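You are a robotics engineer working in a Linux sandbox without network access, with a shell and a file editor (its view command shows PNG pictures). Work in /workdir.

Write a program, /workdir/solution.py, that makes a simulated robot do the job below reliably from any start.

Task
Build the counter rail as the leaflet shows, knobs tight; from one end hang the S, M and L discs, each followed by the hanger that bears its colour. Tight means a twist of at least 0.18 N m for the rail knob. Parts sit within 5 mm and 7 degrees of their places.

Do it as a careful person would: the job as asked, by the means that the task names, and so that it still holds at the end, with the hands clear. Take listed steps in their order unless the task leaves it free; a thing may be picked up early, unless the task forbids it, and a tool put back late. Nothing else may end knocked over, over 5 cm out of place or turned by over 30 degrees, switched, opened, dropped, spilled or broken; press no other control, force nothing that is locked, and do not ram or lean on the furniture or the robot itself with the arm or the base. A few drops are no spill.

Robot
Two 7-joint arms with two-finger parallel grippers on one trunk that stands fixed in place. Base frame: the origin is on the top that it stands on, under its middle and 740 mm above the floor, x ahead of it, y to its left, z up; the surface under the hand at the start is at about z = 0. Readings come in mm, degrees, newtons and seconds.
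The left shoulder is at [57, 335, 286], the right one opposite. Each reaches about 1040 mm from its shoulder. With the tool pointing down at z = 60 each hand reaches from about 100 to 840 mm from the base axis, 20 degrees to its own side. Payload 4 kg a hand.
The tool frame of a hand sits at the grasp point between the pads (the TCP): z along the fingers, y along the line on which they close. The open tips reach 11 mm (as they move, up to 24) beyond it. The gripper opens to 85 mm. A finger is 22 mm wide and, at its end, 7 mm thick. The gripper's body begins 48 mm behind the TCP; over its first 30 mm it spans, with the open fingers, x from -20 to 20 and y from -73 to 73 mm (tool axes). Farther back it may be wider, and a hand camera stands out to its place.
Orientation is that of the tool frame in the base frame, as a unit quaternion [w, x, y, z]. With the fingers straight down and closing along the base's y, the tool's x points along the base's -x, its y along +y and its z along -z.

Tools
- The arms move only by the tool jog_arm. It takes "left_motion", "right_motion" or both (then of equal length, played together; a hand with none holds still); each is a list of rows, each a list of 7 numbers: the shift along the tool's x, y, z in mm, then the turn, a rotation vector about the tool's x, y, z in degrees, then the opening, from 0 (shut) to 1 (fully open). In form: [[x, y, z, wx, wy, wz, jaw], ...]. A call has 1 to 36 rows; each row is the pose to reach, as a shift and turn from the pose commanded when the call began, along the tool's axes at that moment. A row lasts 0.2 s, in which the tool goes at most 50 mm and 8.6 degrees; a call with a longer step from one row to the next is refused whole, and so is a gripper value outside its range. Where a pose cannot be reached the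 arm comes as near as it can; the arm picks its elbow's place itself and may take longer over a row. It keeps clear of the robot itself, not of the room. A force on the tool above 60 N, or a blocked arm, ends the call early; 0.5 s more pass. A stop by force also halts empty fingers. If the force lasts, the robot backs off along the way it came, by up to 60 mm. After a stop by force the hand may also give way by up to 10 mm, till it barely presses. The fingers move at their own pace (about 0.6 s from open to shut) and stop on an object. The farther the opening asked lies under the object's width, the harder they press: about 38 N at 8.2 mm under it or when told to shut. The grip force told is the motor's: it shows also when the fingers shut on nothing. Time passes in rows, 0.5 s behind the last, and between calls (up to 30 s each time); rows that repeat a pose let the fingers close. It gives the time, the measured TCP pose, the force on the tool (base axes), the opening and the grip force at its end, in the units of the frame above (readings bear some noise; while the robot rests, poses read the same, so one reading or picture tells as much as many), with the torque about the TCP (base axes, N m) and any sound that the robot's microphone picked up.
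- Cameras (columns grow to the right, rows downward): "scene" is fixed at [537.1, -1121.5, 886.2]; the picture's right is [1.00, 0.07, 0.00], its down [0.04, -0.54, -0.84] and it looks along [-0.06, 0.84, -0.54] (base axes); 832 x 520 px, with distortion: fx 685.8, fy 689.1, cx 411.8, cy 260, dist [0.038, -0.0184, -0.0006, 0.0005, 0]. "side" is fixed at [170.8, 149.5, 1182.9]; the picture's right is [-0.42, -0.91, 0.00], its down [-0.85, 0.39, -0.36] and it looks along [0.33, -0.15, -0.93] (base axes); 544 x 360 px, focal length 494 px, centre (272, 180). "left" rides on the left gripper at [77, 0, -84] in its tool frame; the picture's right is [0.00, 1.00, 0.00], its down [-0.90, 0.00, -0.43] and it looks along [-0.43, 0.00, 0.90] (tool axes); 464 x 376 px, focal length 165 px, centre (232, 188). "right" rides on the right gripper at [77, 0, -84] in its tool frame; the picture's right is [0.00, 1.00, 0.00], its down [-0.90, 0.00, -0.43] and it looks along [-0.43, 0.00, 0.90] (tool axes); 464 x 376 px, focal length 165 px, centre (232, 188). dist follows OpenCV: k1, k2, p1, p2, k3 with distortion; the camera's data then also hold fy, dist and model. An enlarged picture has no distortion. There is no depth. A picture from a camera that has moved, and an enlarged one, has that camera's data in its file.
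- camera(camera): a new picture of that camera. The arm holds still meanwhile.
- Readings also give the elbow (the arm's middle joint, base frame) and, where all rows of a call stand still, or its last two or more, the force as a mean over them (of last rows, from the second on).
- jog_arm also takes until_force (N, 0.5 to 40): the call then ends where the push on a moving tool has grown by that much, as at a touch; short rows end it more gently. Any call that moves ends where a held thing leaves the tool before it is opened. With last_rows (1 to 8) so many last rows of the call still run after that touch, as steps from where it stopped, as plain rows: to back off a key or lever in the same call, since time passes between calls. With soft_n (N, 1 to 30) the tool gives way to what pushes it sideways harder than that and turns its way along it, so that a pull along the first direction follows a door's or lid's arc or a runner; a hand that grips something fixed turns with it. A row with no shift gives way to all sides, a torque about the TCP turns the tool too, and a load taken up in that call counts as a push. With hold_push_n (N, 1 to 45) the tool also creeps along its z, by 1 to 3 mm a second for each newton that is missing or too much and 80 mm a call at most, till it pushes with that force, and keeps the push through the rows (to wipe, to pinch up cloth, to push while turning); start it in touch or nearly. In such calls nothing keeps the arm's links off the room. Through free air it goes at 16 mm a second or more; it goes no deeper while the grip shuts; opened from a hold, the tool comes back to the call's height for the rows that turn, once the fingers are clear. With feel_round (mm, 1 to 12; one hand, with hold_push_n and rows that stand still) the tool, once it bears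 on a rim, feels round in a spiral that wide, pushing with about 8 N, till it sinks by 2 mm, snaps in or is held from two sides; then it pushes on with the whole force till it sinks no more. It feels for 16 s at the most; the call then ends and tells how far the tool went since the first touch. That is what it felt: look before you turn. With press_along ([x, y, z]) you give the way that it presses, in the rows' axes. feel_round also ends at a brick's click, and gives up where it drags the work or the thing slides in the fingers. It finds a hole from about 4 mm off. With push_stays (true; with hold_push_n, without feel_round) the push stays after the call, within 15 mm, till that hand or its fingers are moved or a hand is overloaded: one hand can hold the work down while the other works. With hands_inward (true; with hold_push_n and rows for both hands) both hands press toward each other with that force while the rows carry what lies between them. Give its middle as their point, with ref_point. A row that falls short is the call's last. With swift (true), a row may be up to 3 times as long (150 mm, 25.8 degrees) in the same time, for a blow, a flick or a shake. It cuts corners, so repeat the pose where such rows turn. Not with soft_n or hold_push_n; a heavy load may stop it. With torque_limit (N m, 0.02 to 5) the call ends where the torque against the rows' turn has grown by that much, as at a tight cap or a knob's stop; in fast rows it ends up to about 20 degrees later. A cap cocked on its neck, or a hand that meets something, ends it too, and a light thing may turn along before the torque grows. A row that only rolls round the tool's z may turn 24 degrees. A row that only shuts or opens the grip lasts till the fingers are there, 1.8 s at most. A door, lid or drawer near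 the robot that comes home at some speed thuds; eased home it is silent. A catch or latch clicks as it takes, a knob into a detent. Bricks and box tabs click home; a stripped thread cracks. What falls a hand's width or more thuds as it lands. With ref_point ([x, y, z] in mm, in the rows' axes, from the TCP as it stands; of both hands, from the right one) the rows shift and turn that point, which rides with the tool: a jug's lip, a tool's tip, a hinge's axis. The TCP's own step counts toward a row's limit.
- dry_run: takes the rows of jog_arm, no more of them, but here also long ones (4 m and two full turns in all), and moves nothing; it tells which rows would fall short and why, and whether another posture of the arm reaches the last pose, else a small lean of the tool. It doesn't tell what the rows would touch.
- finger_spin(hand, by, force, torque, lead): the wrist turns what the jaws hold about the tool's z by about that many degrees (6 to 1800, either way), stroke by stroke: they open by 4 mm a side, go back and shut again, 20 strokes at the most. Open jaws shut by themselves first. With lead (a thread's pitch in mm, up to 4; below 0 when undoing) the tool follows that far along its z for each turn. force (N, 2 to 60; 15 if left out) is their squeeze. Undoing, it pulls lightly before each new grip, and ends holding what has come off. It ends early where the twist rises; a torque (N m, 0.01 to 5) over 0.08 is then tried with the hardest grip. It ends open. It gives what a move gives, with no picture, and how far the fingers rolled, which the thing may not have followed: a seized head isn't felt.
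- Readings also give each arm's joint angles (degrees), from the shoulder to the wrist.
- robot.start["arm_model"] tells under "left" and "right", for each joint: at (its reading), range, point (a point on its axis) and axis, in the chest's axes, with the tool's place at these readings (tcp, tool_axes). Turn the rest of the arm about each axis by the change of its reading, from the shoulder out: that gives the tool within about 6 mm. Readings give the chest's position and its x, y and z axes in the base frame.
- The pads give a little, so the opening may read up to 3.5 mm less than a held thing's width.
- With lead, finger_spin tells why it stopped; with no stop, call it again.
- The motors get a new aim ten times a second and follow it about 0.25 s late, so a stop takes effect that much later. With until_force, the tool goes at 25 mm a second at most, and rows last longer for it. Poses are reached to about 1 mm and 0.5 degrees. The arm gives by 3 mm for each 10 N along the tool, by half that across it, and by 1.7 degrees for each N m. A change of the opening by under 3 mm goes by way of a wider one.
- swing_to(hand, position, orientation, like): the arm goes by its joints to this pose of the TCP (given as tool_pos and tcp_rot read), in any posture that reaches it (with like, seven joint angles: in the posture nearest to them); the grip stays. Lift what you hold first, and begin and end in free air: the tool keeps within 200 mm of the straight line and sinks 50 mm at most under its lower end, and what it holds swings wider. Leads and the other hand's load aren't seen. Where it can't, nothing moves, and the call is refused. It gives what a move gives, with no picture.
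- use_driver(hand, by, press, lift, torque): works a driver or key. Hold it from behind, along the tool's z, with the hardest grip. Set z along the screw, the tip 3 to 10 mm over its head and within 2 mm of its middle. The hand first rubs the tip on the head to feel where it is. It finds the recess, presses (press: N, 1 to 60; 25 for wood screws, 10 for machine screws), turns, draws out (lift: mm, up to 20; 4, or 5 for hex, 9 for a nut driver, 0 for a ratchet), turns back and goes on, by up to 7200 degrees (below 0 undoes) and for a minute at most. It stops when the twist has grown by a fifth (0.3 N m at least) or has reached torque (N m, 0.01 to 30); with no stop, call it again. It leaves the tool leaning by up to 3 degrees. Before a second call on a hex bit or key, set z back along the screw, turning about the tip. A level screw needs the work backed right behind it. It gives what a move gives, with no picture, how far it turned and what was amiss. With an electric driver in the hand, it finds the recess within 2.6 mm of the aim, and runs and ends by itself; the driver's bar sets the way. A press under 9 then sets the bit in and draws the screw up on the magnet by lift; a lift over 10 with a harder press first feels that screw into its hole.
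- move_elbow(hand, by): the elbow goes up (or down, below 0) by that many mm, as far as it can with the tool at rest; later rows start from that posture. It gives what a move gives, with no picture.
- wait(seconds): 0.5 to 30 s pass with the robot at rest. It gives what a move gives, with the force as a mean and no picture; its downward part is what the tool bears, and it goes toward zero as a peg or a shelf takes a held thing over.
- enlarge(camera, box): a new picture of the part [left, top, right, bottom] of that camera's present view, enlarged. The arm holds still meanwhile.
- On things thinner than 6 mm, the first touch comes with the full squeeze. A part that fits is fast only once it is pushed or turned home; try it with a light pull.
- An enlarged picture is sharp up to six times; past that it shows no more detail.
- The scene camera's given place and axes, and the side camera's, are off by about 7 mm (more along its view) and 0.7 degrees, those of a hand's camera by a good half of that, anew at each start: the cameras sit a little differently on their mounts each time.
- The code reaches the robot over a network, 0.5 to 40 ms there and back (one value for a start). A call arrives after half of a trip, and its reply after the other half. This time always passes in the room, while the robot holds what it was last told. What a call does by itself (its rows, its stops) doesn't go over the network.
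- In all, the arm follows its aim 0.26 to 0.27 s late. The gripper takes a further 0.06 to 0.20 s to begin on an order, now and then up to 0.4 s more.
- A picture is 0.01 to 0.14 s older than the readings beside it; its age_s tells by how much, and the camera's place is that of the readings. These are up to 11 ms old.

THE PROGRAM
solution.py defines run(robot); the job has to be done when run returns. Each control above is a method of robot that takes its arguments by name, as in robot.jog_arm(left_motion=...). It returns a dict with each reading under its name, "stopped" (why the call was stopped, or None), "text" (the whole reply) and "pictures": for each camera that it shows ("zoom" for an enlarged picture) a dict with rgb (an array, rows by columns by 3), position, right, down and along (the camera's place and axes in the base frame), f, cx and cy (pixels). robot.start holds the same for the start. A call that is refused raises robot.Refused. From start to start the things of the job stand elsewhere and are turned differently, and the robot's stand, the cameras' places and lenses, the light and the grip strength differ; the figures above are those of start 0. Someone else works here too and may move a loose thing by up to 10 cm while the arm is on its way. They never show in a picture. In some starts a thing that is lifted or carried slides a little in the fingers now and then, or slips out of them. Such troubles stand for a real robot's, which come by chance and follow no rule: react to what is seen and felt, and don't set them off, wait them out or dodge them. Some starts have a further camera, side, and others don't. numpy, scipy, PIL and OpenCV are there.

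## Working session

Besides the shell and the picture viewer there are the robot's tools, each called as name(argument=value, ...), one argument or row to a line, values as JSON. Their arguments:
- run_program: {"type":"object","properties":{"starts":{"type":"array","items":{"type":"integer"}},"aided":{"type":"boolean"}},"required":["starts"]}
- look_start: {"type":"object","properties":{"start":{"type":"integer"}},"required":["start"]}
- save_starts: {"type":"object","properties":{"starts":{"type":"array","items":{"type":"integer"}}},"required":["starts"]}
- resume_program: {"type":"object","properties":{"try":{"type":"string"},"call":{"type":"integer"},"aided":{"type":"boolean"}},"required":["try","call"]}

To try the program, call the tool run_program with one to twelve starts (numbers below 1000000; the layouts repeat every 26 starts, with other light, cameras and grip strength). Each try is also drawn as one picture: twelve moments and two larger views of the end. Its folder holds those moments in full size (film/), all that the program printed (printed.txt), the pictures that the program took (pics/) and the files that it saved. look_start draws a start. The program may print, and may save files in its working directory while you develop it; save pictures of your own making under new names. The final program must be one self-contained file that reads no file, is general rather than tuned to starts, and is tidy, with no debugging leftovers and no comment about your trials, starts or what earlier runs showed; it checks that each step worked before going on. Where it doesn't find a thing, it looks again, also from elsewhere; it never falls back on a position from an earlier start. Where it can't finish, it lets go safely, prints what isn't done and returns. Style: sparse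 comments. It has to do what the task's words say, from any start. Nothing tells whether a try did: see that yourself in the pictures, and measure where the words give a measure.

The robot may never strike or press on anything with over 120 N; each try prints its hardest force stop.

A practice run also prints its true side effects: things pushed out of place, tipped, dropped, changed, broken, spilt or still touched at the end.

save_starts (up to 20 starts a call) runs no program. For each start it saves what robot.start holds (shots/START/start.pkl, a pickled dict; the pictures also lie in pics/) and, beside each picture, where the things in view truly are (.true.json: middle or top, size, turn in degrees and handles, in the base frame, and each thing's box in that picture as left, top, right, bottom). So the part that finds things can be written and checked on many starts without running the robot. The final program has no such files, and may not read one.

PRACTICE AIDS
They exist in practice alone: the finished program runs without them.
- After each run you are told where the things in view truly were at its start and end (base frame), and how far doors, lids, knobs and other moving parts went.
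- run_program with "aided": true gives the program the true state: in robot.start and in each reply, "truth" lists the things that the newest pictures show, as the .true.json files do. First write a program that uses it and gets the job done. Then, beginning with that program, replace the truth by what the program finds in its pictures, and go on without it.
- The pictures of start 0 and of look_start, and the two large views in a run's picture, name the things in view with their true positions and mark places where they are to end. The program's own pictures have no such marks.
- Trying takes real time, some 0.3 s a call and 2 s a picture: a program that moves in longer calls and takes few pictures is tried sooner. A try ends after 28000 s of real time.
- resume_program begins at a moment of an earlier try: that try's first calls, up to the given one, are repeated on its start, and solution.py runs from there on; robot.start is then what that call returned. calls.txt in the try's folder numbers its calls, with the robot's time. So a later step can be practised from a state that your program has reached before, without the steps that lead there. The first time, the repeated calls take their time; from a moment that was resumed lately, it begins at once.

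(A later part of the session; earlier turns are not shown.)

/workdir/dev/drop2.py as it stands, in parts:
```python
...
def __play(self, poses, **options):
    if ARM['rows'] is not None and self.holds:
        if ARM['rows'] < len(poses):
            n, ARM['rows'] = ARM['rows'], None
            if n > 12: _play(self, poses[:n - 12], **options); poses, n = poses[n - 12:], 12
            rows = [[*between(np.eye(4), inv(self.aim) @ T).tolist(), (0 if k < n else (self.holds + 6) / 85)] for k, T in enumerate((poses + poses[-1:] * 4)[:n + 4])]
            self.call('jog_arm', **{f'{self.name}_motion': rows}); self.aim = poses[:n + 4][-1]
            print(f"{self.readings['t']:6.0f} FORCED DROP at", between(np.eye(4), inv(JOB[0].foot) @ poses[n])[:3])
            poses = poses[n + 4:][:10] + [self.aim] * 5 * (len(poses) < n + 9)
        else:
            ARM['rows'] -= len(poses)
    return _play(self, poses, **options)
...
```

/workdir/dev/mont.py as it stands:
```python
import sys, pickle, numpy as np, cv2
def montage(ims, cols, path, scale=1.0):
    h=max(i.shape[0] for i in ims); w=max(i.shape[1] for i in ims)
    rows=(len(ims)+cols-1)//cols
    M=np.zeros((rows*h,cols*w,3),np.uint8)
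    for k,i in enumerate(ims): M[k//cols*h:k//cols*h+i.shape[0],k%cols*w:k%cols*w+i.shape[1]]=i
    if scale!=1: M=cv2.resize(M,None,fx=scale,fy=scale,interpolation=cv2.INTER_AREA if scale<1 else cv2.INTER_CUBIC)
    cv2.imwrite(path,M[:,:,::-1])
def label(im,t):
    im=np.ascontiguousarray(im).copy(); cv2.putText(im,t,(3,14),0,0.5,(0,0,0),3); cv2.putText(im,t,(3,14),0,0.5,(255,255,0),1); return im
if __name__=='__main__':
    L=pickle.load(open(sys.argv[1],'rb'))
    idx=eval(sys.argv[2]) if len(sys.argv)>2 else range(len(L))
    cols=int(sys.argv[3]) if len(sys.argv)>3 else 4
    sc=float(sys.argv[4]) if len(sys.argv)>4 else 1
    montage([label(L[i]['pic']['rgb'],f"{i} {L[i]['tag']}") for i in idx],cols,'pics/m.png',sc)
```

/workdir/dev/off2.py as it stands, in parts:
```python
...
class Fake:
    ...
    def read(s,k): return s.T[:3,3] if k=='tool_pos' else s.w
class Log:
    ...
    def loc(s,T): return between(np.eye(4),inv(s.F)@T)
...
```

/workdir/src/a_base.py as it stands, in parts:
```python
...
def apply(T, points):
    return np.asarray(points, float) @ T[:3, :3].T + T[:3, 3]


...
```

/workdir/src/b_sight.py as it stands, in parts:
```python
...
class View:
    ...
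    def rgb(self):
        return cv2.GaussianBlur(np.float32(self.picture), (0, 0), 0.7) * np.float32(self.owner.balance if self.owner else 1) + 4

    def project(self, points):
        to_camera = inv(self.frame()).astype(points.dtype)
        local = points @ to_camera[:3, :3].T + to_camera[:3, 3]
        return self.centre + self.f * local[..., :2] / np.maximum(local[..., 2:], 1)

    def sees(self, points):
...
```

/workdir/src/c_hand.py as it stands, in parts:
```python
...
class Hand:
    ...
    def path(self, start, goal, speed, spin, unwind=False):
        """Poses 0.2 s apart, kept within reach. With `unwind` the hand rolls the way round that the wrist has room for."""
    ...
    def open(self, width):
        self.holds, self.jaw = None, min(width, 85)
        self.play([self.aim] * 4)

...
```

```bash
cd /workdir; cat > dev/rep.sh <<'EOF'
for d in runs/$1_start*; do echo "== $d"; grep -v '^$' $d/printed.txt | grep -v -E '^ +[0-9]+ (spot|feel|lower|seek|spin|letters|still'"$2"')|^The rail|^Not done|^RSS' | sed -E 's/ +/ /g; s/(-?[0-9]+)\.[0-9]? /\1 /g; s/(first|second) (upright|knob)/\2/; s/the part slipped in the fingers/slip/' | cut -c1-${3:-125}; done
EOF
sh dev/rep.sh 030 '|choose|guess'
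```

```text
== runs/030_start26
 155 FORCED DROP at [258 76 256.1]
upright: slip
 254 inspect upright [ 12 94 281 5 168 24.7] 0.25 pics 95-102
 265 TRUTH None rail upright [262 74 126.7] yaw 0.00 tilt 11 71
upright: left hand out of reach, approached as far as the arm can: row 7 (row 7: joint 6 at its end (1 is at the shoulder); s
upright: the first upright is not where it was
 368 inspect upright [ 128 -129 40 -66 77 -60.3] 0.35 pics 131-138
 392 inspect upright [ 87 -131 25 43 82 43.3] 0.44 pics 139-146
 419 inspect upright [ -28 -122 37 -28 -86 28 ] 0.40 pics 147-154
 446 inspect upright [248 70 199 3 -10 -1.9] 0.63 pics 155-162
 446 TRUTH None rail upright [262 74 126.7] yaw 0.00 tilt 11 107
 510 FORCED DROP at [433 143 264 ]
upright: slip
 603 inspect upright [-290 -41 234 68 159 -1.1] 0.25 pics 215-220
 612 TRUTH None rail upright [430 138 105.7] yaw 0.00 tilt 0 191
upright: left hand out of reach, approached as far as the arm can: row 13 (row 13: joint 6 at its end (1 is at the shoulder);
upright: the second upright is not where it was
 733 inspect upright [ -29 -129 28 -49 -79 49.4] 0.49 pics 248-255
 733 TRUTH None rail upright [430 138 105.7] yaw 0.00 tilt 0 224
upright: the second upright is not where it was
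 856 inspect upright [ 129 -124 43 -82 54 -89.5] 0.35 pics 284-291
 890 inspect upright [-318 -182 435 -5 -6 -52.3] 0.21 pics 292-299
 929 inspect upright [ -19 -125 45 67 74 65.4] 0.38 pics 300-307
 950 inspect upright [-306 -98 185 -0 -1 -46.4] 0.27 pics 308-315
 980 inspect upright [-264 61 54 1 -179 -1.8] 0.27 pics 316-323
 1002 inspect upright [-328 -167 9 125 -126 0.7] 0.21 pics 324-329
 1002 TRUTH None rail upright [430 138 105.7] yaw 0.00 tilt 0 260
 1091 inspect upright [-268 -21 251 178 1 8.6] 0.25 pics 354-359
 1108 inspect upright [-280 -34 216 -67 -166 -1.3] 0.23 pics 360-365
 1129 inspect upright [-276 -36 205 7 176 -2.7] 0.26 pics 366-373
 1151 inspect upright [-303 -99 177 -0 -2 -1.3] 0.28 pics 374-381
 1170 TRUTH None rail upright [430 138 105.7] yaw 0.00 tilt 0 330
upright: left hand out of reach, approached as far as the arm can: row 20 (row 20: the arm would meet the other arm; short by
upright: the second upright is not where it was
 1271 inspect upright [ 19 -133 28 80 75 66.5] 0.33 pics 414-421
 1306 inspect upright [-318 -180 386 5 -7 -162.8] 0.23 pics 422-429
 1334 inspect upright [-275 -34 219 163 72 2.7] 0.25 pics 430-435
 1358 inspect upright [-302 -99 186 -2 -0 178 ] 0.26 pics 436-443
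 1389 inspect upright [-260 62 173 -0 1 89.7] 0.27 pics 444-451
 1412 inspect upright [-301 -114 177 0 -3 -88.5] 0.26 pics 452-459
 1412 TRUTH None rail upright [430 138 105.7] yaw 0.00 tilt 0 390
GAVE UP upright
Traceback (most recent call last):
 File "solution.py", line 1485, in run
 try: _run(robot)
 ~~~~^^^^^^^
 File "solution.py", line 1448, in run
 stage()
 ~~~~~^^
 File "solution.py", line 1428, in build
 self.advance(part)
 ~~~~~~~~~~~~^^^^^^
 File "solution.py", line 1537, in adv
 if part in self.discs + self.hangers + self.knobs and not part.hand:
 ~~~~~~~~~~~^~~~~~~~~~~~~~
TypeError: can only concatenate tuple (not "list") to tuple
END 1412 ['upright', 'bar', 'first knob', 'second knob', 'yellow disc', 'green disc', 'red disc', 'yellow hanger', 'green han
== runs/030_start27
 149 FORCED DROP at [280 80 240.6]
upright: slip
 259 inspect upright [280 79 190 0 -0 -2.1] 0.63 pics 95-102
 322 FORCED DROP at [234 20 285.3]
upright: slip
 419 inspect upright [237 20 190 -0 -0 116.9] 0.70 pics 155-162
 482 FORCED DROP at [ -0 -105 232.7]
bar: slip
 591 inspect bar [ 0 -87 22 -89 0 -0 ] 0.76 pics 217-227
 591 TRUTH None notched bar [ 0 -87 22 ] yaw 0.00 tilt 90 193
bar: slip
 736 inspect bar [ 0 -86 22 0 126 127.6] 0.75 pics 260-270
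 736 TRUTH None notched bar [ 0 -87 22 ] yaw 0.00 tilt 90 236
 769 offer bar right [ -81 31 340 -108 14 -9.4] [-134 64 344 -22 -172 30.8]
END 834 ['knob', 'second knob', 'yellow disc', 'green disc', 'red disc', 'yellow hanger', 'green hanger', 'red hanger'] 
== runs/030_start28
 152 FORCED DROP at [194 65 256.3]
upright: slip
 261 inspect upright [198 64 190 -0 0 -88.6] 0.67 pics 95-102
 327 FORCED DROP at [190 0 225.2]
upright: slip
 393 FORCED DROP at [ -0 -0 253.6]
bar: slip
 492 inspect bar [ -0 -5 218 -132 0 0 ] 0.50 pics 183-192
bar: right hand out of reach, approached as far as the arm can: row 15 (row 15: the arm would meet the other arm; short by 23
bar: right hand out of reach, approached as far as the arm can: row 1 (row 1: the arm would meet the other arm; short by 17 m
bar: right hand out of reach, approached as far as the arm can: row 11 (row 11: joint 3, 6 at its end (1 is at the shoulder);
bar: the bar is not where it was
bar: right hand out of reach, approached as far as the arm can: row 10 (row 10: joint 1, 6 at its end (1 is at the shoulder);
bar: right hand out of reach, approached as far as the arm can: row 1 (row 1: joint 1, 6 at its end (1 is at the shoulder); s
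bar: right hand out of reach, approached as far as the arm can: row 1 (row 1: joint 1, 6 at its end (1 is at the shoulder); s
GAVE UP bar
Traceback (most recent call last):
 File "solution.py", line 1485, in run
 try: _run(robot)
 ~~~~^^^^^^^
 File "solution.py", line 1448, in run
 stage()
 ~~~~~^^
 File "solution.py", line 1428, in build
 self.advance(part)
 ~~~~~~~~~~~~^^^^^^
 File "solution.py", line 1537, in adv
 if part in self.discs + self.hangers + self.knobs and not part.hand:
 ~~~~~~~~~~~^~~~~~~~~~~~~~
TypeError: can only concatenate tuple (not "list") to tuple
END 529 ['bar', 'knob', 'second knob', 'yellow disc', 'green disc', 'red disc', 'yellow hanger', 'green hanger', 'red hanger'
== runs/030_start29
 152 FORCED DROP at [109 51 256.1]
upright: slip
 268 inspect upright [-59 37 48 -66 -72 72.2] 0.67 pics 95-102
 268 TRUTH None rail upright [14 44 48.9] yaw 94.00 tilt 90 71
 329 FORCED DROP at [350 71 287.2]
upright: slip
 415 TRUTH None rail upright [489 120 12.9] yaw -51.00 tilt 94 131
upright: stopped in row 2 (left hand): the arm was blocked (hand on something outside); the commanded pose is now the measure
 429 offer upright left [ 0 0 339 57 -120 4.4] [ -37 -55 387 -134 -47 -46.8]
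upright: slip
 535 inspect upright [571 186 7 -83 40 -39.8] 0.71 pics 191-198
 535 TRUTH None rail upright [513 139 7.9] yaw -51.00 tilt 90 167
 555 offer upright left [ 0 0 339 52 -126 21.9] [ -50 -50 385 -126 52 -21.9]
 600 offer upright right [-56 56 339 -72 92 4.8] [ -5 113 314 -80 139 -36.6]
upright: the second upright is not where it was
 634 offer upright right [-56 56 339 -72 91 4.3] [ -4 112 313 -79 139 -37.8]
 733 FORCED DROP at [ -0 -105 89.7]
bar: slip
 837 inspect bar [ 0 -106 28 -0 0 -180 ] 0.74 pics 304-314
END 888 ['knob', 'second knob', 'yellow disc', 'green disc', 'red disc', 'yellow hanger', 'green hanger', 'red hanger'] 
== runs/030_start30
 150 FORCED DROP at [ 44 40 256.8]
upright: slip
 257 inspect upright [-121 20 48 124 9 -125.1] 0.62 pics 95-102
 257 TRUTH None rail upright [-48 29 48.5] yaw 104.00 tilt 90 71
 322 FORCED DROP at [189 -1 226.7]
upright: slip
 366 FORCED DROP at [ -0 -105 89.6]
bar: slip
 474 inspect bar [ 1 -114 28 -0 -0 180 ] 0.70 pics 179-190
END 528 ['knob', 'second knob', 'yellow disc', 'green disc', 'red disc', 'yellow hanger', 'green hanger', 'red hanger'] 
== runs/030_start31
 154 FORCED DROP at [-147 7 256.6]
upright: slip
upright: stopped in row 12 (left hand): the arm was blocked (upper arm on something outside); the commanded pose is now the m
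 187 offer upright left [-81 31 339 141 6 -57.7] [-42 103 483 146 32 68.9]
upright: stopped in row 5 (left hand): the arm was blocked (upper arm on something outside); the commanded pose is now the me
 192 offer upright left [-81 31 339 107 2 -87.5] [ 16 139 418 144 49 47.4]
upright: the first upright cannot be reached
upright: the first upright cannot be handed over
upright: the first upright cannot be handed over
upright: the first upright cannot be handed over
upright: the first upright cannot be handed over
upright: the first upright cannot be handed over
GAVE UP upright
Traceback (most recent call last):
 File "solution.py", line 1485, in run
 try: _run(robot)
 ~~~~^^^^^^^
 File "solution.py", line 1448, in run
 stage()
 ~~~~~^^
 File "solution.py", line 1428, in build
 self.advance(part)
 ~~~~~~~~~~~~^^^^^^
 File "solution.py", line 1537, in adv
 if part in self.discs + self.hangers + self.knobs and not part.hand:
 ~~~~~~~~~~~^~~~~~~~~~~~~~
TypeError: can only concatenate tuple (not "list") to tuple
END 224 ['upright', 'second upright', 'bar', 'first knob', 'second knob', 'yellow disc', 'green disc', 'red disc', 'yellow ha
== runs/030_start32
 157 FORCED DROP at [ 66 44 255.8]
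upright: slip
 271 inspect upright [-99 102 18 65 -74 -74.4] 0.69 pics 95-102
 271 TRUTH None rail upright [-25 93 18.8] yaw -77.00 tilt 90 71
 338 FORCED DROP at [328 61 268.8]
upright: slip
 440 inspect upright [325 61 190 0 0 -23.5] 0.68 pics 155-162
 512 FORCED DROP at [ -0 -0 253.7]
bar: slip
 613 inspect bar [ 50 8 216 123 -0 0.2] 0.34 pics 217-226
 640 inspect bar [-57 7 216 0 175 38.9] 0.38 pics 227-236
 651 TRUTH None notched bar [ -0 1 204.8] yaw 0.00 tilt 0 193
bar: left hand out of reach, approached as far as the arm can: row 1 (row 1: the arm would meet the robot's body; short by 34
bar: left hand out of reach, approached as far as the arm can: row 1 (row 1: the arm would meet the robot's body; short by 6 
bar: left hand out of reach, approached as far as the arm can: row 1 (row 1: the arm would meet the robot's body; short by 11
bar: left hand out of reach, approached as far as the arm can: row 1 (row 1: the arm would meet the robot's body; short by 6 
bar: left hand out of reach, approached as far as the arm can: row 1 (row 1: the arm would meet the robot's body; short by 7 
bar: left hand out of reach, approached as far as the arm can: row 3 (row 3: the arm would meet the robot's body; short by 9 
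bar: left hand out of reach, approached as far as the arm can: row 1 (row 1: the arm would meet the robot's body; short by 5 
bar: left hand out of reach, approached as far as the arm can: row 1 (row 1: the arm would meet the robot's body; short by 16
GAVE UP bar
Traceback (most recent call last):
 File "solution.py", line 1485, in run
 try: _run(robot)
 ~~~~^^^^^^^
 File "solution.py", line 1448, in run
 stage()
 ~~~~~^^
 File "solution.py", line 1428, in build
 self.advance(part)
 ~~~~~~~~~~~~^^^^^^
 File "solution.py", line 1537, in adv
 if part in self.discs + self.hangers + self.knobs and not part.hand:
 ~~~~~~~~~~~^~~~~~~~~~~~~~
TypeError: can only concatenate tuple (not "list") to tuple
END 659 ['bar', 'knob', 'second knob', 'yellow disc', 'green disc', 'red disc', 'yellow hanger', 'green hanger', 'red hanger'
== runs/030_start37
 153 FORCED DROP at [ 66 44 256.7]
upright: slip
 268 inspect upright [-113 101 18 68 -71 -70.9] 0.64 pics 95-102
 268 TRUTH None rail upright [-39 98 18.9] yaw -92.00 tilt 90 71
 334 FORCED DROP at [190 -0 227.2]
upright: slip
upright: the second upright does not go in
 522 FORCED DROP at [ 0 -105 110.5]
bar: jog_arm was refused: row 5 steps farther than a row can; nothing moved
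bar: slip
 626 inspect bar [ -0 -85 21 -89 -0 0.1] 0.75 pics 219-229
 626 TRUTH None notched bar [ -0 -85 21.9] yaw 0.00 tilt 90 195
 659 offer bar right [ -56 56 339 -134 2 -42.8] [-101 86 307 34 140 -64.3]
END 741 ['knob', 'second knob', 'yellow disc', 'green disc', 'red disc', 'yellow hanger', 'green hanger', 'red hanger'] 
== runs/030_start38
 149 FORCED DROP at [258 76 256.9]
upright: slip
 267 inspect upright [266 79 190 0 -4 -1.9] 0.66 pics 95-102
 267 TRUTH None rail upright [272 79 116.7] yaw 0.00 tilt 5 71
 328 FORCED DROP at [349 70 286.5]
upright: slip
 426 inspect upright [332 62 190 -0 -0 82.7] 0.66 pics 155-162
 488 FORCED DROP at [ 0 -117 89.8]
bar: slip
 594 inspect bar [ -0 -130 28 -0 -0 180 ] 0.73 pics 217-228
END 647 ['knob', 'second knob', 'yellow disc', 'green disc', 'red disc', 'yellow hanger', 'green hanger', 'red hanger'] 
== runs/030_start46
 151 FORCED DROP at [258 76 256.5]
upright: slip
 261 inspect upright [ 71 103 18 -126 2 126.2] 0.65 pics 95-102
 261 TRUTH None rail upright [146 100 18.9] yaw 88.00 tilt 90 71
 329 FORCED DROP at [190 -0 227.2]
upright: slip
 376 FORCED DROP at [ -0 -105 131 ]
bar: jog_arm was refused: row 4 steps farther than a row can; nothing moved
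bar: slip
 483 inspect bar [ 0 -85 21 -89 0 0.1] 0.70 pics 179-189
 483 TRUTH None notched bar [ 0 -85 21.9] yaw 0.00 tilt 90 155
 518 offer bar right [ -56 56 339 -134 2 -42.6] [-100 86 306 34 140 -64.3]
END 599 ['knob', 'second knob', 'yellow disc', 'green disc', 'red disc', 'yellow hanger', 'green hanger', 'red hanger'] 
```

```bash
cd /workdir; sed -i 's/self.discs + self.hangers + self.knobs and/(*self.discs, *self.hangers, *self.knobs) and/; s/poses = poses\[n + 4:\]\[:10\] + \[self.aim\] \* 5 \* (len(poses) < n + 9)/poses = poses[n + 4:][:10] or [self.aim]; poses = poses + poses[-1:] * (5 - len(poses))/' dev/drop2.py; sed -i "s/|^RSS'/|^RSS|^ +(File|try|stage|~|self|if )|^Traceback|^TypeE|^RuntimeE|: the part slipped'/" dev/rep.sh; grep -v '^$' runs/030_start31/printed.txt | sed -n '/FORCED/,$p' | head -9 | cut -c1-250; ls runs/030_start31/film; python - <<'EOF'
import sys; sys.path.insert(0,'dev')
from mont import montage
import cv2,glob
f=sorted(glob.glob('runs/030_start31/film/*'))
ims=[cv2.imread(x)[...,::-1] for x in f[7:13]]
montage(ims,3,'pics/m.png',0.6)
EOF
```

```text
   154 FORCED DROP at [-147.3    7.6  256.6]
first upright: the part slipped in the fingers
   157 feel    first upright [-188.2   24.2  254.9   60.5   58.9  -73.9] 0.63 pics 71-74 4.70 6.50
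   175 feel    first upright [-163.5    0.6  255.2  115.6   -0.4 -137.7] 0.78 pics 75-78 -1.20 5.10
first upright: stopped in row 12 (left hand): the arm was blocked (upper arm on something outside); the commanded pose is now the measured one
   187 feel    first upright [-159.6   -0.7  257.2   88.9   -2.  -155. ] 0.68 pics 79-81 -1.60 5.10
   187 offer   first upright left [-81.8  31.3 339.6 141.8   6.4 -57.7] [-42.7 103.3 483.4 146.7  32.3  68.9]
first upright: stopped in row 5 (left hand): the arm was blocked (upper arm on something outside); the commanded pose is now the measured one
   192 feel    first upright [-155.3  -94.3  282.1   91.7   -4.  -152.2] 0.73 pics 82-84 -1.50 5.10
00_0s.png
01_18s.png
02_33s.png
03_39s.png
04_50s.png
05_61s.png
06_100s.png
07_143s.png
08_167s.png
09_186s.png
10_213s.png
11_224s.png
```

View /workdir/pics/m.png

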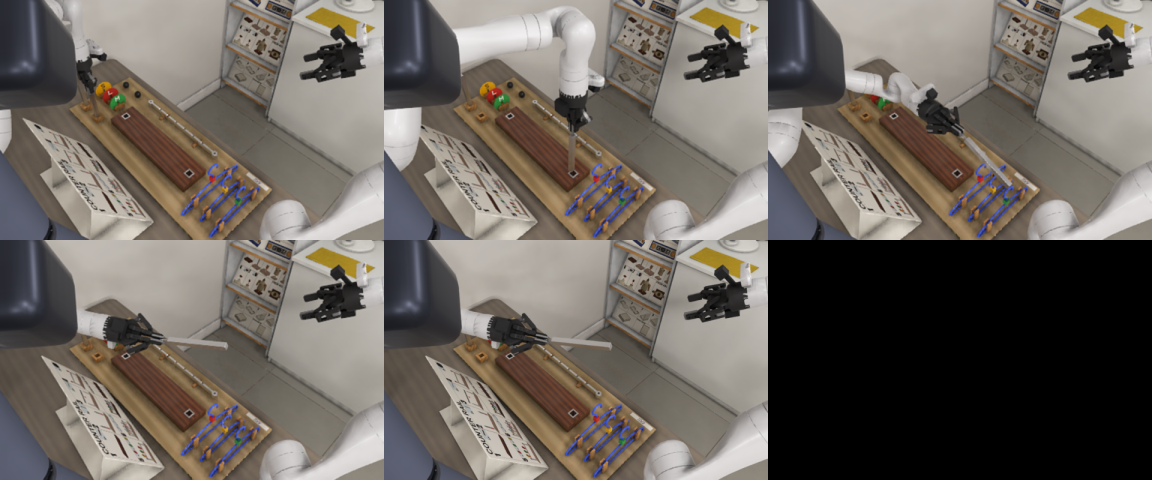

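```bash
cd /workdir; grep -E " 18[5-7]\.[0-9] s" runs/030_start31/calls.txt | head -4 | tr '\n' ';'; echo; grep -E " 6(4[0-9]|5[0-9])\.[0-9] s" runs/030_start32/calls.txt | grep jog | tr '\n' ';'; echo; grep -E " (49[0-9]|5[0-2][0-9])\.[0-9] s" runs/030_start28/calls.txt | grep -v enl| tr '\n' ';'; grep -v '^$' runs/030_start28/printed.txt | sed -n '/492 inspect/,$p' | head -12 | cut -c1-170; cat > solution.py <<'EOF'
from PIL import Image
import numpy as np
def run(robot):
    s = robot.start
    for k in ('left_tool_pos','left_joint angles','left_elbow','right_tool_pos','right_joint angles','right_elbow'): print(k, s[k])
    for c in ('scene', 'right'): robot.camera(camera=c)
    for h in ('left', 'right'):
        try:
            r = robot.move_elbow(hand=h, by=400); print(h, r[h + '_joint angles'], r[h + '_elbow'], r['t'] - s['t'], r['stopped'], r['text'][-150:])
        except robot.Refused as e: print(e)
EOF
```

```text
129 186.4 s jog_arm;130 187.3 s jog_arm;131 187.3 s enlarge;132 187.3 s enlarge;
495 649.9 s jog_arm;496 650.7 s jog_arm;497 652.2 s jog_arm;498 653.3 s jog_arm;499 654.4 s jog_arm;500 655.5 s jog_arm;501 657.0 s jog_arm;502 658.1 s jog_arm;503 659.2 s jog_arm;
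390 490.9 s jog_arm;391 491.8 s jog_arm;395 501.3 s jog_arm;396 505.1 s jog_arm;397 506.0 s jog_arm;398 509.9 s jog_arm;399 512.2 s jog_arm;400 517.0 s jog_arm;401 520.7 s jog_arm;402 522.0 s jog_arm;403 522.9 s jog_arm;410 525.1 s jog_arm;411 527.7 s jog_arm;412 528.5 s jog_arm;413 529.3 s jog_arm;   492 inspect bar [  -0.1   -5.4  218.5 -132.7    0.1    0. ] 0.50 pics 183-192
   492 choose  bar right [ 29.9   1.1 225.5 137.3  -0.   -0.1] 20 30
bar: right hand out of reach, approached as far as the arm can: row 15 (row 15: the arm would meet the other arm; short by 23.0 mm and 4.0 degrees)
   510 choose  bar right [-30.1   1.1 225.6 137.3  -0.   -0.1] 20 30
bar: right hand out of reach, approached as far as the arm can: row 1 (row 1: the arm would meet the other arm; short by 17.0 mm and 2.0 degrees)
   512 choose  bar right [ -30.1  -12.6  225.2 -132.7    0.1    0. ] 8 30
bar: right hand out of reach, approached as far as the arm can: row 11 (row 11: joint 3, 6 at its end (1 is at the shoulder); short by 4.0 mm and 3.0 degrees)
   517 choose  bar right [   0.1  -18.1  230.1 -131.1   10.2  -23.1] 8 35
   523 spot    bar [  -0.6   -2.5  217.4 -133.9    1.4   -1. ] 0.33 pics 193-198
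bar: the bar is not where it was
bar: right hand out of reach, approached as far as the arm can: row 10 (row 10: joint 1, 6 at its end (1 is at the shoulder); short by 12.0 mm and 2.0 degrees)
bar: right hand out of reach, approached as far as the arm can: row 1 (row 1: joint 1, 6 at its end (1 is at the shoulder); short by 25.0 mm and 3.0 degrees)
```

resume_program(
  try="030_start31",
  call=129,
  aided=true,
)

```text
start 31: the program ran to its end; ended at 191 s after 4 calls; force stops 0; side effects: rail post0 is still touched; picture: runs/031_start31/film.png
truly, at the start (base frame, mm): rail upright middle [629.0, 290.0, 117.0], turned 45.0 degrees; rail upright middle [693.0, 354.0, 117.0], turned 45.0 degrees; notched bar middle [580.0, -57.0, 29.0], turned 45.0 degrees; yellow size disc middle [774.0, 293.0, 48.0], turned 45.0 degrees; small child hanger middle [266.0, -215.0, 86.0], turned 45.0 degrees; green size disc middle [697.0, 216.0, 48.0], turned 45.0 degrees; medium child hanger middle [227.0, -254.0, 86.0], turned 45.0 degrees; red size disc middle [735.0, 255.0, 48.0], turned 45.0 degrees; large child hanger middle [304.0, -176.0, 86.0], turned 45.0 degrees; rail knob middle [774.0, 145.0, 25.0], turned 45.0 degrees; rail knob middle [838.0, 209.0, 25.0], turned 45.0 degrees; rail foot middle [488.0, 35.0, 26.0], turned 45.0 degrees; rail board middle [502.0, 21.0, 32.0], turned 45.0 degrees
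truly, at the end (base frame, mm): rail upright middle [281.0, -175.0, 225.0], turned -39.0 degrees; rail upright middle [693.0, 354.0, 117.0], turned 45.0 degrees; notched bar middle [580.0, -57.0, 29.0], turned 45.0 degrees; yellow size disc middle [774.0, 293.0, 48.0], turned 45.0 degrees; small child hanger middle [266.0, -215.0, 86.0], turned 45.0 degrees; green size disc middle [696.0, 216.0, 48.0], turned 45.0 degrees; medium child hanger middle [227.0, -254.0, 86.0], turned 45.0 degrees; red size disc middle [735.0, 255.0, 48.0], turned 45.0 degrees; large child hanger middle [305.0, -176.0, 86.0], turned 45.0 degrees; rail knob middle [774.0, 145.0, 25.0], turned 45.0 degrees; rail knob middle [838.0, 209.0, 25.0], turned 45.0 degrees; rail foot middle [488.0, 35.0, 26.0], turned 45.0 degrees; rail board middle [502.0, 21.0, 32.0], turned 45.0 degrees; rail leaflet middle [279.0, 221.0, 133.0], turned 43.0 degrees
left_tool_pos [357.3, -96.8, 266.6]
left_joint angles [-6.5, 79.2, -60.8, 81.1, -32.8, 72.4, 121.7]
left_elbow [465.7, 387.7, 368.5]
right_tool_pos [495.7, -437.2, 399.7]
right_joint angles [-80.3, 45.4, -69.1, 78.7, -18.4, 81.3, 92.5]
right_elbow [100.1, -627.6, 586.2]
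left [17.3, 61.7, -8.3, 82.3, -70.2, 102.8, 144.9] [411.6, 227.5, 486.3] 2.5 None on: [0.0, 0.0, 285.6]
chest axes: [[1.0, 0.0, 0.0], [0.0, 1.0, 0.0], [0.0, 0.0, 1.0]]
hardest press of base, trunk or arm so far: 67 N
stops so far: 1
right [-57.5, 30.0, -18.6, 79.6, -45.8, 96.2, 115.2] [167.2, -508.3, 653.2] 5.0 None on: [0.0, 0.0, 285.6]
chest axes: [[1.0, 0.0, 0.0], [0.0, 1.0, 0.0], [0.0, 0.0, 1.0]]
hardest press of base, trunk or arm so far: 67 N
stops so far: 1
```

resume_program(
  try="030_start32",
  call=497,
  aided=true,
)

```text
start 32: the program ran to its end; ended at 652 s after 4 calls; force stops 0; side effects: none; picture: runs/032_start32/film.png
truly, at the start (base frame, mm): rail upright middle [629.0, 290.0, 117.0], turned 45.0 degrees; rail upright middle [693.0, 353.0, 117.0], turned 45.0 degrees; notched bar middle [580.0, -57.0, 29.0], turned 45.0 degrees; yellow size disc middle [774.0, 293.0, 48.0], turned 45.0 degrees; small child hanger middle [266.0, -215.0, 86.0], turned 45.0 degrees; green size disc middle [697.0, 216.0, 48.0], turned 45.0 degrees; medium child hanger middle [227.0, -254.0, 86.0], turned 45.0 degrees; red size disc middle [735.0, 254.0, 48.0], turned 45.0 degrees; large child hanger middle [304.0, -176.0, 86.0], turned 45.0 degrees; rail knob middle [774.0, 145.0, 25.0], turned 45.0 degrees; rail knob middle [838.0, 208.0, 25.0], turned 45.0 degrees; rail foot middle [488.0, 35.0, 26.0], turned 45.0 degrees; rail board middle [502.0, 21.0, 32.0], turned 45.0 degrees
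truly, at the end (base frame, mm): rail upright middle [386.0, 96.0, 19.0], turned -51.0 degrees; rail upright middle [620.0, 167.0, 121.0], turned -45.0 degrees; notched bar middle [486.0, 32.0, 173.0], turned 45.0 degrees; yellow size disc middle [774.0, 293.0, 48.0], turned 45.0 degrees; small child hanger middle [266.0, -215.0, 86.0], turned 45.0 degrees; green size disc middle [697.0, 216.0, 48.0], turned 45.0 degrees; medium child hanger middle [227.0, -254.0, 86.0], turned 45.0 degrees; red size disc middle [735.0, 254.0, 48.0], turned 45.0 degrees; large child hanger middle [305.0, -176.0, 86.0], turned 45.0 degrees; rail knob middle [774.0, 145.0, 25.0], turned 45.0 degrees; rail knob middle [838.0, 208.0, 25.0], turned 45.0 degrees; rail leaflet middle [215.0, 183.0, 133.0], turned 44.0 degrees
left_tool_pos [-2.9, 25.0, 323.4]
left_joint angles [74.8, 1.7, -27.1, 102.0, 0.7, 76.4, -57.1]
left_elbow [70.9, 320.8, 706.2]
right_tool_pos [496.4, -436.6, 401.3]
right_joint angles [-67.7, 33.0, -36.5, 79.4, -38.7, 90.5, 108.7]
right_elbow [138.4, -542.7, 638.8]
left [74.8, 1.7, -27.1, 102.0, 0.7, 76.4, -57.1] [70.9, 320.8, 706.2] 1.0 None .7, 90.5, 108.7]
right_elbow: [138.4, -542.7, 638.8]
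chest position: [0.0, 0.2, 285.7]
chest axes: [[1.0, 0.0, 0.0], [0.0, 1.0, 0.0], [0.0, 0.0, 1.0]]
right [-50.0, 28.5, -6.0, 80.2, -50.5, 99.9, 118.1] [187.1, -487.2, 656.7] 2.8999999999999773 None ut of reach, approached as far as the arm can: row 1
chest position: [0.0, 0.2, 285.7]
chest axes: [[1.0, 0.0, 0.0], [0.0, 1.0, 0.0], [0.0, 0.0, 1.0]]
```

resume_program(
  try="030_start28",
  call=412,
  aided=true,
)

```text
start 28: the program ran to its end; ended at 527 s after 4 calls; force stops 0; side effects: none; picture: runs/033_start28/film.png
truly, at the start (base frame, mm): rail upright middle [629.0, 290.0, 117.0], turned 45.0 degrees; rail upright middle [693.0, 353.0, 117.0], turned 45.0 degrees; notched bar middle [580.0, -57.0, 29.0], turned 45.0 degrees; yellow size disc middle [774.0, 293.0, 48.0], turned 45.0 degrees; small child hanger middle [266.0, -215.0, 86.0], turned 45.0 degrees; green size disc middle [697.0, 216.0, 48.0], turned 45.0 degrees; medium child hanger middle [227.0, -254.0, 86.0], turned 45.0 degrees; red size disc middle [735.0, 254.0, 48.0], turned 45.0 degrees; large child hanger middle [304.0, -176.0, 86.0], turned 45.0 degrees; rail knob middle [774.0, 145.0, 25.0], turned 45.0 degrees; rail knob middle [838.0, 208.0, 25.0], turned 45.0 degrees; rail foot middle [488.0, 35.0, 26.0], turned 45.0 degrees; rail board middle [502.0, 21.0, 32.0], turned 45.0 degrees
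truly, at the end (base frame, mm): rail upright middle [354.0, -99.0, 121.0], turned 45.0 degrees; rail upright middle [622.0, 169.0, 121.0], turned -45.0 degrees; notched bar middle [488.0, 35.0, 205.0], turned 45.0 degrees; yellow size disc middle [774.0, 293.0, 48.0], turned 45.0 degrees; small child hanger middle [266.0, -215.0, 86.0], turned 45.0 degrees; green size disc middle [697.0, 216.0, 48.0], turned 45.0 degrees; medium child hanger middle [227.0, -254.0, 86.0], turned 45.0 degrees; red size disc middle [735.0, 254.0, 48.0], turned 45.0 degrees; large child hanger middle [305.0, -176.0, 86.0], turned 45.0 degrees; rail knob middle [774.0, 145.0, 25.0], turned 45.0 degrees; rail knob middle [838.0, 208.0, 25.0], turned 45.0 degrees; rail leaflet middle [263.0, 213.0, 133.0], turned 43.0 degrees; rail foot middle [488.0, 35.0, 26.0], turned 45.0 degrees
left_tool_pos [508.9, 323.4, 344.7]
left_joint angles [22.2, 20.0, 32.2, 77.5, -10.7, 85.4, -65.4]
left_elbow [200.8, 281.4, 680.8]
right_tool_pos [496.4, -334.4, 400.1]
right_joint angles [-175.6, -30.7, -115.8, 85.2, -65.1, 117.1, 115.1]
right_elbow [278.6, -301.0, 643.9]
left [22.2, 20.0, 32.2, 77.5, -10.7, 85.4, -65.4] [200.8, 281.4, 680.8] 0.8999999999999773 None 1, 117.1, 115.1]
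right_elbow: [277.8, -295.6, 642.5]
chest position: [0.1, 0.0, 285.9]
chest axes: [[1.0, 0.0, 0.0], [0.0, 1.0, 0.0], [0.0, 0.0, 1.0]]
right [-175.5, -30.7, -115.8, 85.2, -65.1, 117.1, 115.1] [277.8, -295.6, 642.5] 1.6999999999999318 None ut of reach, approached as far as the arm can: row 1
chest position: [0.1, 0.0, 285.9]
chest axes: [[1.0, 0.0, 0.0], [0.0, 1.0, 0.0], [0.0, 0.0, 1.0]]
```

```bash
cd /workdir; grep -v '^$' runs/030_start29/printed.txt | sed -n '/329 FORCED/,/ 733 FORCED/p' | grep -v -E "still|guess" | sed -E 's/ +/ /g; s/second upright//' | cut -c1-135 | head -40; python - <<'EOF'
import sys; sys.path.insert(0,'dev')
from mont import montage
import cv2,glob,json
f=sorted(glob.glob('runs/030_start29/film/*')); print([x.split('_')[-1] for x in f])
ims=[cv2.imread(x)[...,::-1] for x in f[3:9]]
montage(ims,3,'pics/m.png',0.6)
EOF
```

```text
 329 FORCED DROP at [350.2 71.5 287.2]
: the part slipped in the fingers
 415 TRUTH None rail upright [489.2 120.5 12.9] yaw -51.00 tilt 94 131
: stopped in row 2 (left hand): the arm was blocked (hand on something outside); the commanded pose is now the measured one
 415 choose  left [479. 112. 25.7 167. 59.8 -4.2] 16 0
 419 spot  [547.2 167.4 6.9 -31.1 90.3 30.8] 0.71 pics 157-160
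 424 spot  [547.5 167.2 6.9 -31.1 90.4 30.9] 0.82 pics 161-162
 429 feel  [547. 167.2 46.2 -30.8 89.9 30.6] 0.74 pics 163-166 -1.00 16.10
 429 offer  left [ 0.1 0.1 339.9 57.9 -120.1 4.4] [ -37.5 -55.9 387. -134.6 -47.2 -46.8]
: the part slipped in the fingers
 535 inspect  [571.9 186.2 7.8 -83.1 40.1 -39.8] 0.71 pics 191-198
 535 TRUTH None rail upright [513.9 139.6 7.9] yaw -51.00 tilt 90 167
 535 choose  left [ 503.3 131. 24.2 -169.4 -59.7 -0.1] 16 15
 545 spot  [572.3 186.3 6.3 -83.4 39.7 -40.3] 0.68 pics 199-202
 550 spot  [572.5 186.4 6.4 -83.5 39.7 -40.2] 0.80 pics 203-204
 555 feel  [572.6 186.8 44. -83.8 39.9 -40.2] 0.72 pics 205-208 -1.20 16.10
 555 offer  left [ 0.1 0.1 339.9 52.4 -126.3 21.9] [ -50.3 -50.3 385.8 -126.3 52.3 -21.9]
 572 feel  [-54.5 -53.8 389. -21.4 -52.7 126. ] 0.76 pics 209-212 -1.70 16.10
 572 choose  right [ -51.6 -50.9 385. -126. 52.7 -21.4] 16 0.00
 580 spot  [-53.7 -53.5 389.3 -21.4 -52.5 126.2] 0.71 pics 213-216
 584 spot  [-54.2 -52.8 389.4 -21.5 -52.4 126.4] 0.74 pics 217-218
 600 feel  [-55.4 -45.5 385.1 -22.8 -51.5 126. ] 0.81 pics 219-221 -1.00 16.10
 600 offer  right [-56.5 56.6 339.9 -72.5 92.9 4.8] [ -5.8 113.2 314. -80.1 139.1 -36.6]
 607 feel  [-56.2 62.4 344.6 3.5 -64.5 68.4] 0.81 pics 222-224 0.30 16.10
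 607 choose  left [ -5.6 113.8 312.8 -80.6 139.2 -36.8] 16 65.00
 616 spot  [-56.8 61. 344.2 3.5 -64.8 68.6] 0.64 pics 225-228
 620 spot  [-57.1 60.8 344. 3.3 -64.5 68.5] 0.43 pics 229-230
: the second upright is not where it was
 622 feel  [-56.4 61.9 344.2 3. -63.5 67.9] 0.58 pics 231-234 0.30 16.10
 634 offer  right [-56.5 56.6 339.9 -72.4 91.8 4.3] [ -4.9 112.7 313.8 -79.3 139.4 -37.8]
 636 feel  [-56.8 62.2 344.1 3.3 -65.5 68.2] 0.82 pics 235-237 0.20 16.10
 636 choose  left [ -5.6 113.7 313.4 -79.8 138.6 -36.8] 16 65.00
 645 spot  [-57.3 61.2 344. 3.3 -65.6 68.2] 0.68 pics 238-241
 650 spot  [-59.2 58.8 343.9 3.6 -65.4 67.6] 0.50 pics 242-243
 652 choose  left [ -7.9 110.3 313.1 -79.5 139.2 -36.1] 16 65.00
 654 spot  [-58.6 58. 343. 4.5 -65.9 66.8] 0.63 pics 244-247
 658 spot  [-61.3 53.8 342.9 5.1 -66.1 66.3] 0.65 pics 248-249
 660 choose  left [-10. 106. 313.5 -78.8 139.6 -33.6] 16 65.00
 663 spot  [-60.3 53.4 341.3 6. -66.6 65.7] 0.70 pics 250-253
 668 spot  [-60. 53.6 341.4 5.8 -66.4 65.6] 0.74 pics 254-255
['0s.png', '33s.png', '55s.png', '99s.png', '154s.png', '192s.png', '281s.png', '348s.png', '458s.png', '572s.png', '709s.png', '888s.png']
```

View /workdir/pics/m.png

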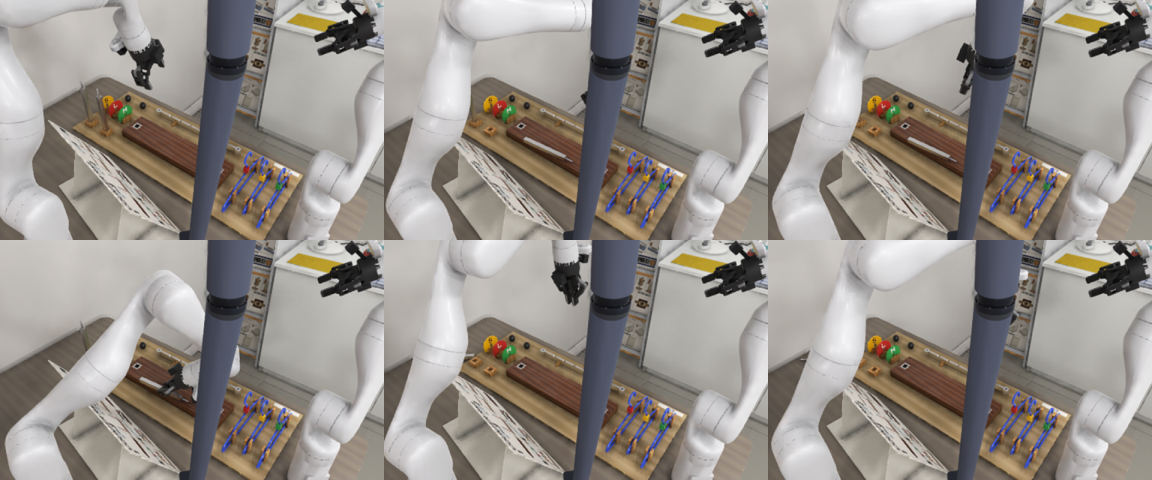

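```bash
cd /workdir; cat > /tmp/w.py <<'EOF'
exec(open('/workdir/dev/off2.py').read())
ims=[]
for run in ('030_start29','028_start11','030_start31'):
    G=Log(run)
    idx=[i for i,e in enumerate(G.log[:60]) if e['hand']=='left' and e['pic']['f']<170]
    for i in idx[1:3]:
        v=G[i]; im=np.clip(v.rgb(),0,255).astype(np.uint8).copy()
        for x,c in((545,(255,0,0)),(600,(255,255,0)),(700,(0,255,0)),(800,(0,255,255)),(900,(0,0,255))):
            for z in (0,-740):
                P=apply(G.F,[(x,y,z) for y in range(-600,601,40)])
                for (u,w),ok in zip(v.project(P),v.sees(P)):
                    if ok and (z or x==545): cv2.circle(im,(int(u),int(w)),1,c,-1)
        ims.append(label(im,f'{run} {i}'))
montage(ims,3,'pics/m.png',1.0)
G=Log('030_start29')
for i in range(153,158): print(i,G.log[i]['t'],G.loc(G.log[i]['tools']['left'][0]))
for e in G.log[::6]:
    for t in e['truth']:
        if 'leaflet' in t['name']: print(int(e['t']),t['centre'],t['yaw'],end='; ')
EOF
python /tmp/w.py | cut -c1-1500
```

```text
153 375.4 [ 61.4   0.5 320.4 157.3  13.7  -2.9]
154 375.4 [ 61.4   0.5 320.4 157.3  13.7  -2.9]
155 410.5 [ 508.   132.   144.5 -166.4   68.5   -0. ]
156 410.5 [ 508.   132.   144.5 -166.4   68.5   -0. ]
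157 418.9 [477.7 115.8  94.6 168.   59.1  -6.2]
23 [242.0, 205.0, 133.0] 34.0; 41 [242.0, 205.0, 133.0] 34.0; 49 [242.0, 205.0, 133.0] 34.0; 54 [242.0, 205.0, 133.0] 34.0; 59 [242.0, 205.0, 133.0] 34.0; 68 [242.0, 205.0, 133.0] 34.0; 68 [242.0, 205.0, 133.0] 34.0; 141 [242.0, 205.0, 133.0] 34.0; 155 [242.0, 205.0, 133.0] 34.0; 170 [242.0, 205.0, 133.0] 34.0; 180 [242.0, 205.0, 133.0] 34.0; 191 [242.0, 205.0, 133.0] 34.0; 238 [242.0, 205.0, 133.0] 34.0; 267 [242.0, 205.0, 133.0] 34.0; 281 [242.0, 205.0, 133.0] 34.0; 296 [242.0, 205.0, 133.0] 34.0; 307 [242.0, 205.0, 133.0] 34.0; 320 [242.0, 205.0, 133.0] 34.0; 332 [242.0, 205.0, 133.0] 34.0; 343 [242.0, 205.0, 133.0] 34.0; 353 [242.0, 205.0, 133.0] 34.0; 364 [242.0, 205.0, 133.0] 34.0; 448 [242.0, 205.0, 133.0] 34.0; 458 [242.0, 205.0, 133.0] 34.0; 469 [242.0, 205.0, 133.0] 34.0; 572 [242.0, 205.0, 133.0] 34.0; 579 [242.0, 205.0, 133.0] 34.0; 607 [242.0, 205.0, 133.0] 34.0; 615 [242.0, 205.0, 133.0] 34.0; 621 [242.0, 205.0, 133.0] 34.0; 645 [242.0, 205.0, 133.0] 34.0; 653 [242.0, 205.0, 133.0] 34.0; 662 [242.0, 205.0, 133.0] 34.0; 688 [242.0, 205.0, 133.0] 34.0; 712 [236.0, 186.0, 145.0] 29.0; 716 [240.0, 186.0, 138.0] 28.0; 727 [240.0, 186.0, 138.0] 28.0; 742 [240.0, 186.0, 138.0] 28.0; 775 [240.0, 186.0, 138.0] 28.0; 817 [240.0, 186.0, 138.0] 28.0; 837 [240.0, 186.0, 138.0] 28.0; 848 [240.0, 186.0, 138.0] 28.0; 858 [240.0, 186.0, 138.0] 28.0; 870 [240.0, 186.0, 138.0] 28.0; 882 [240.0, 186.0, 138.0] 28.0; 
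```

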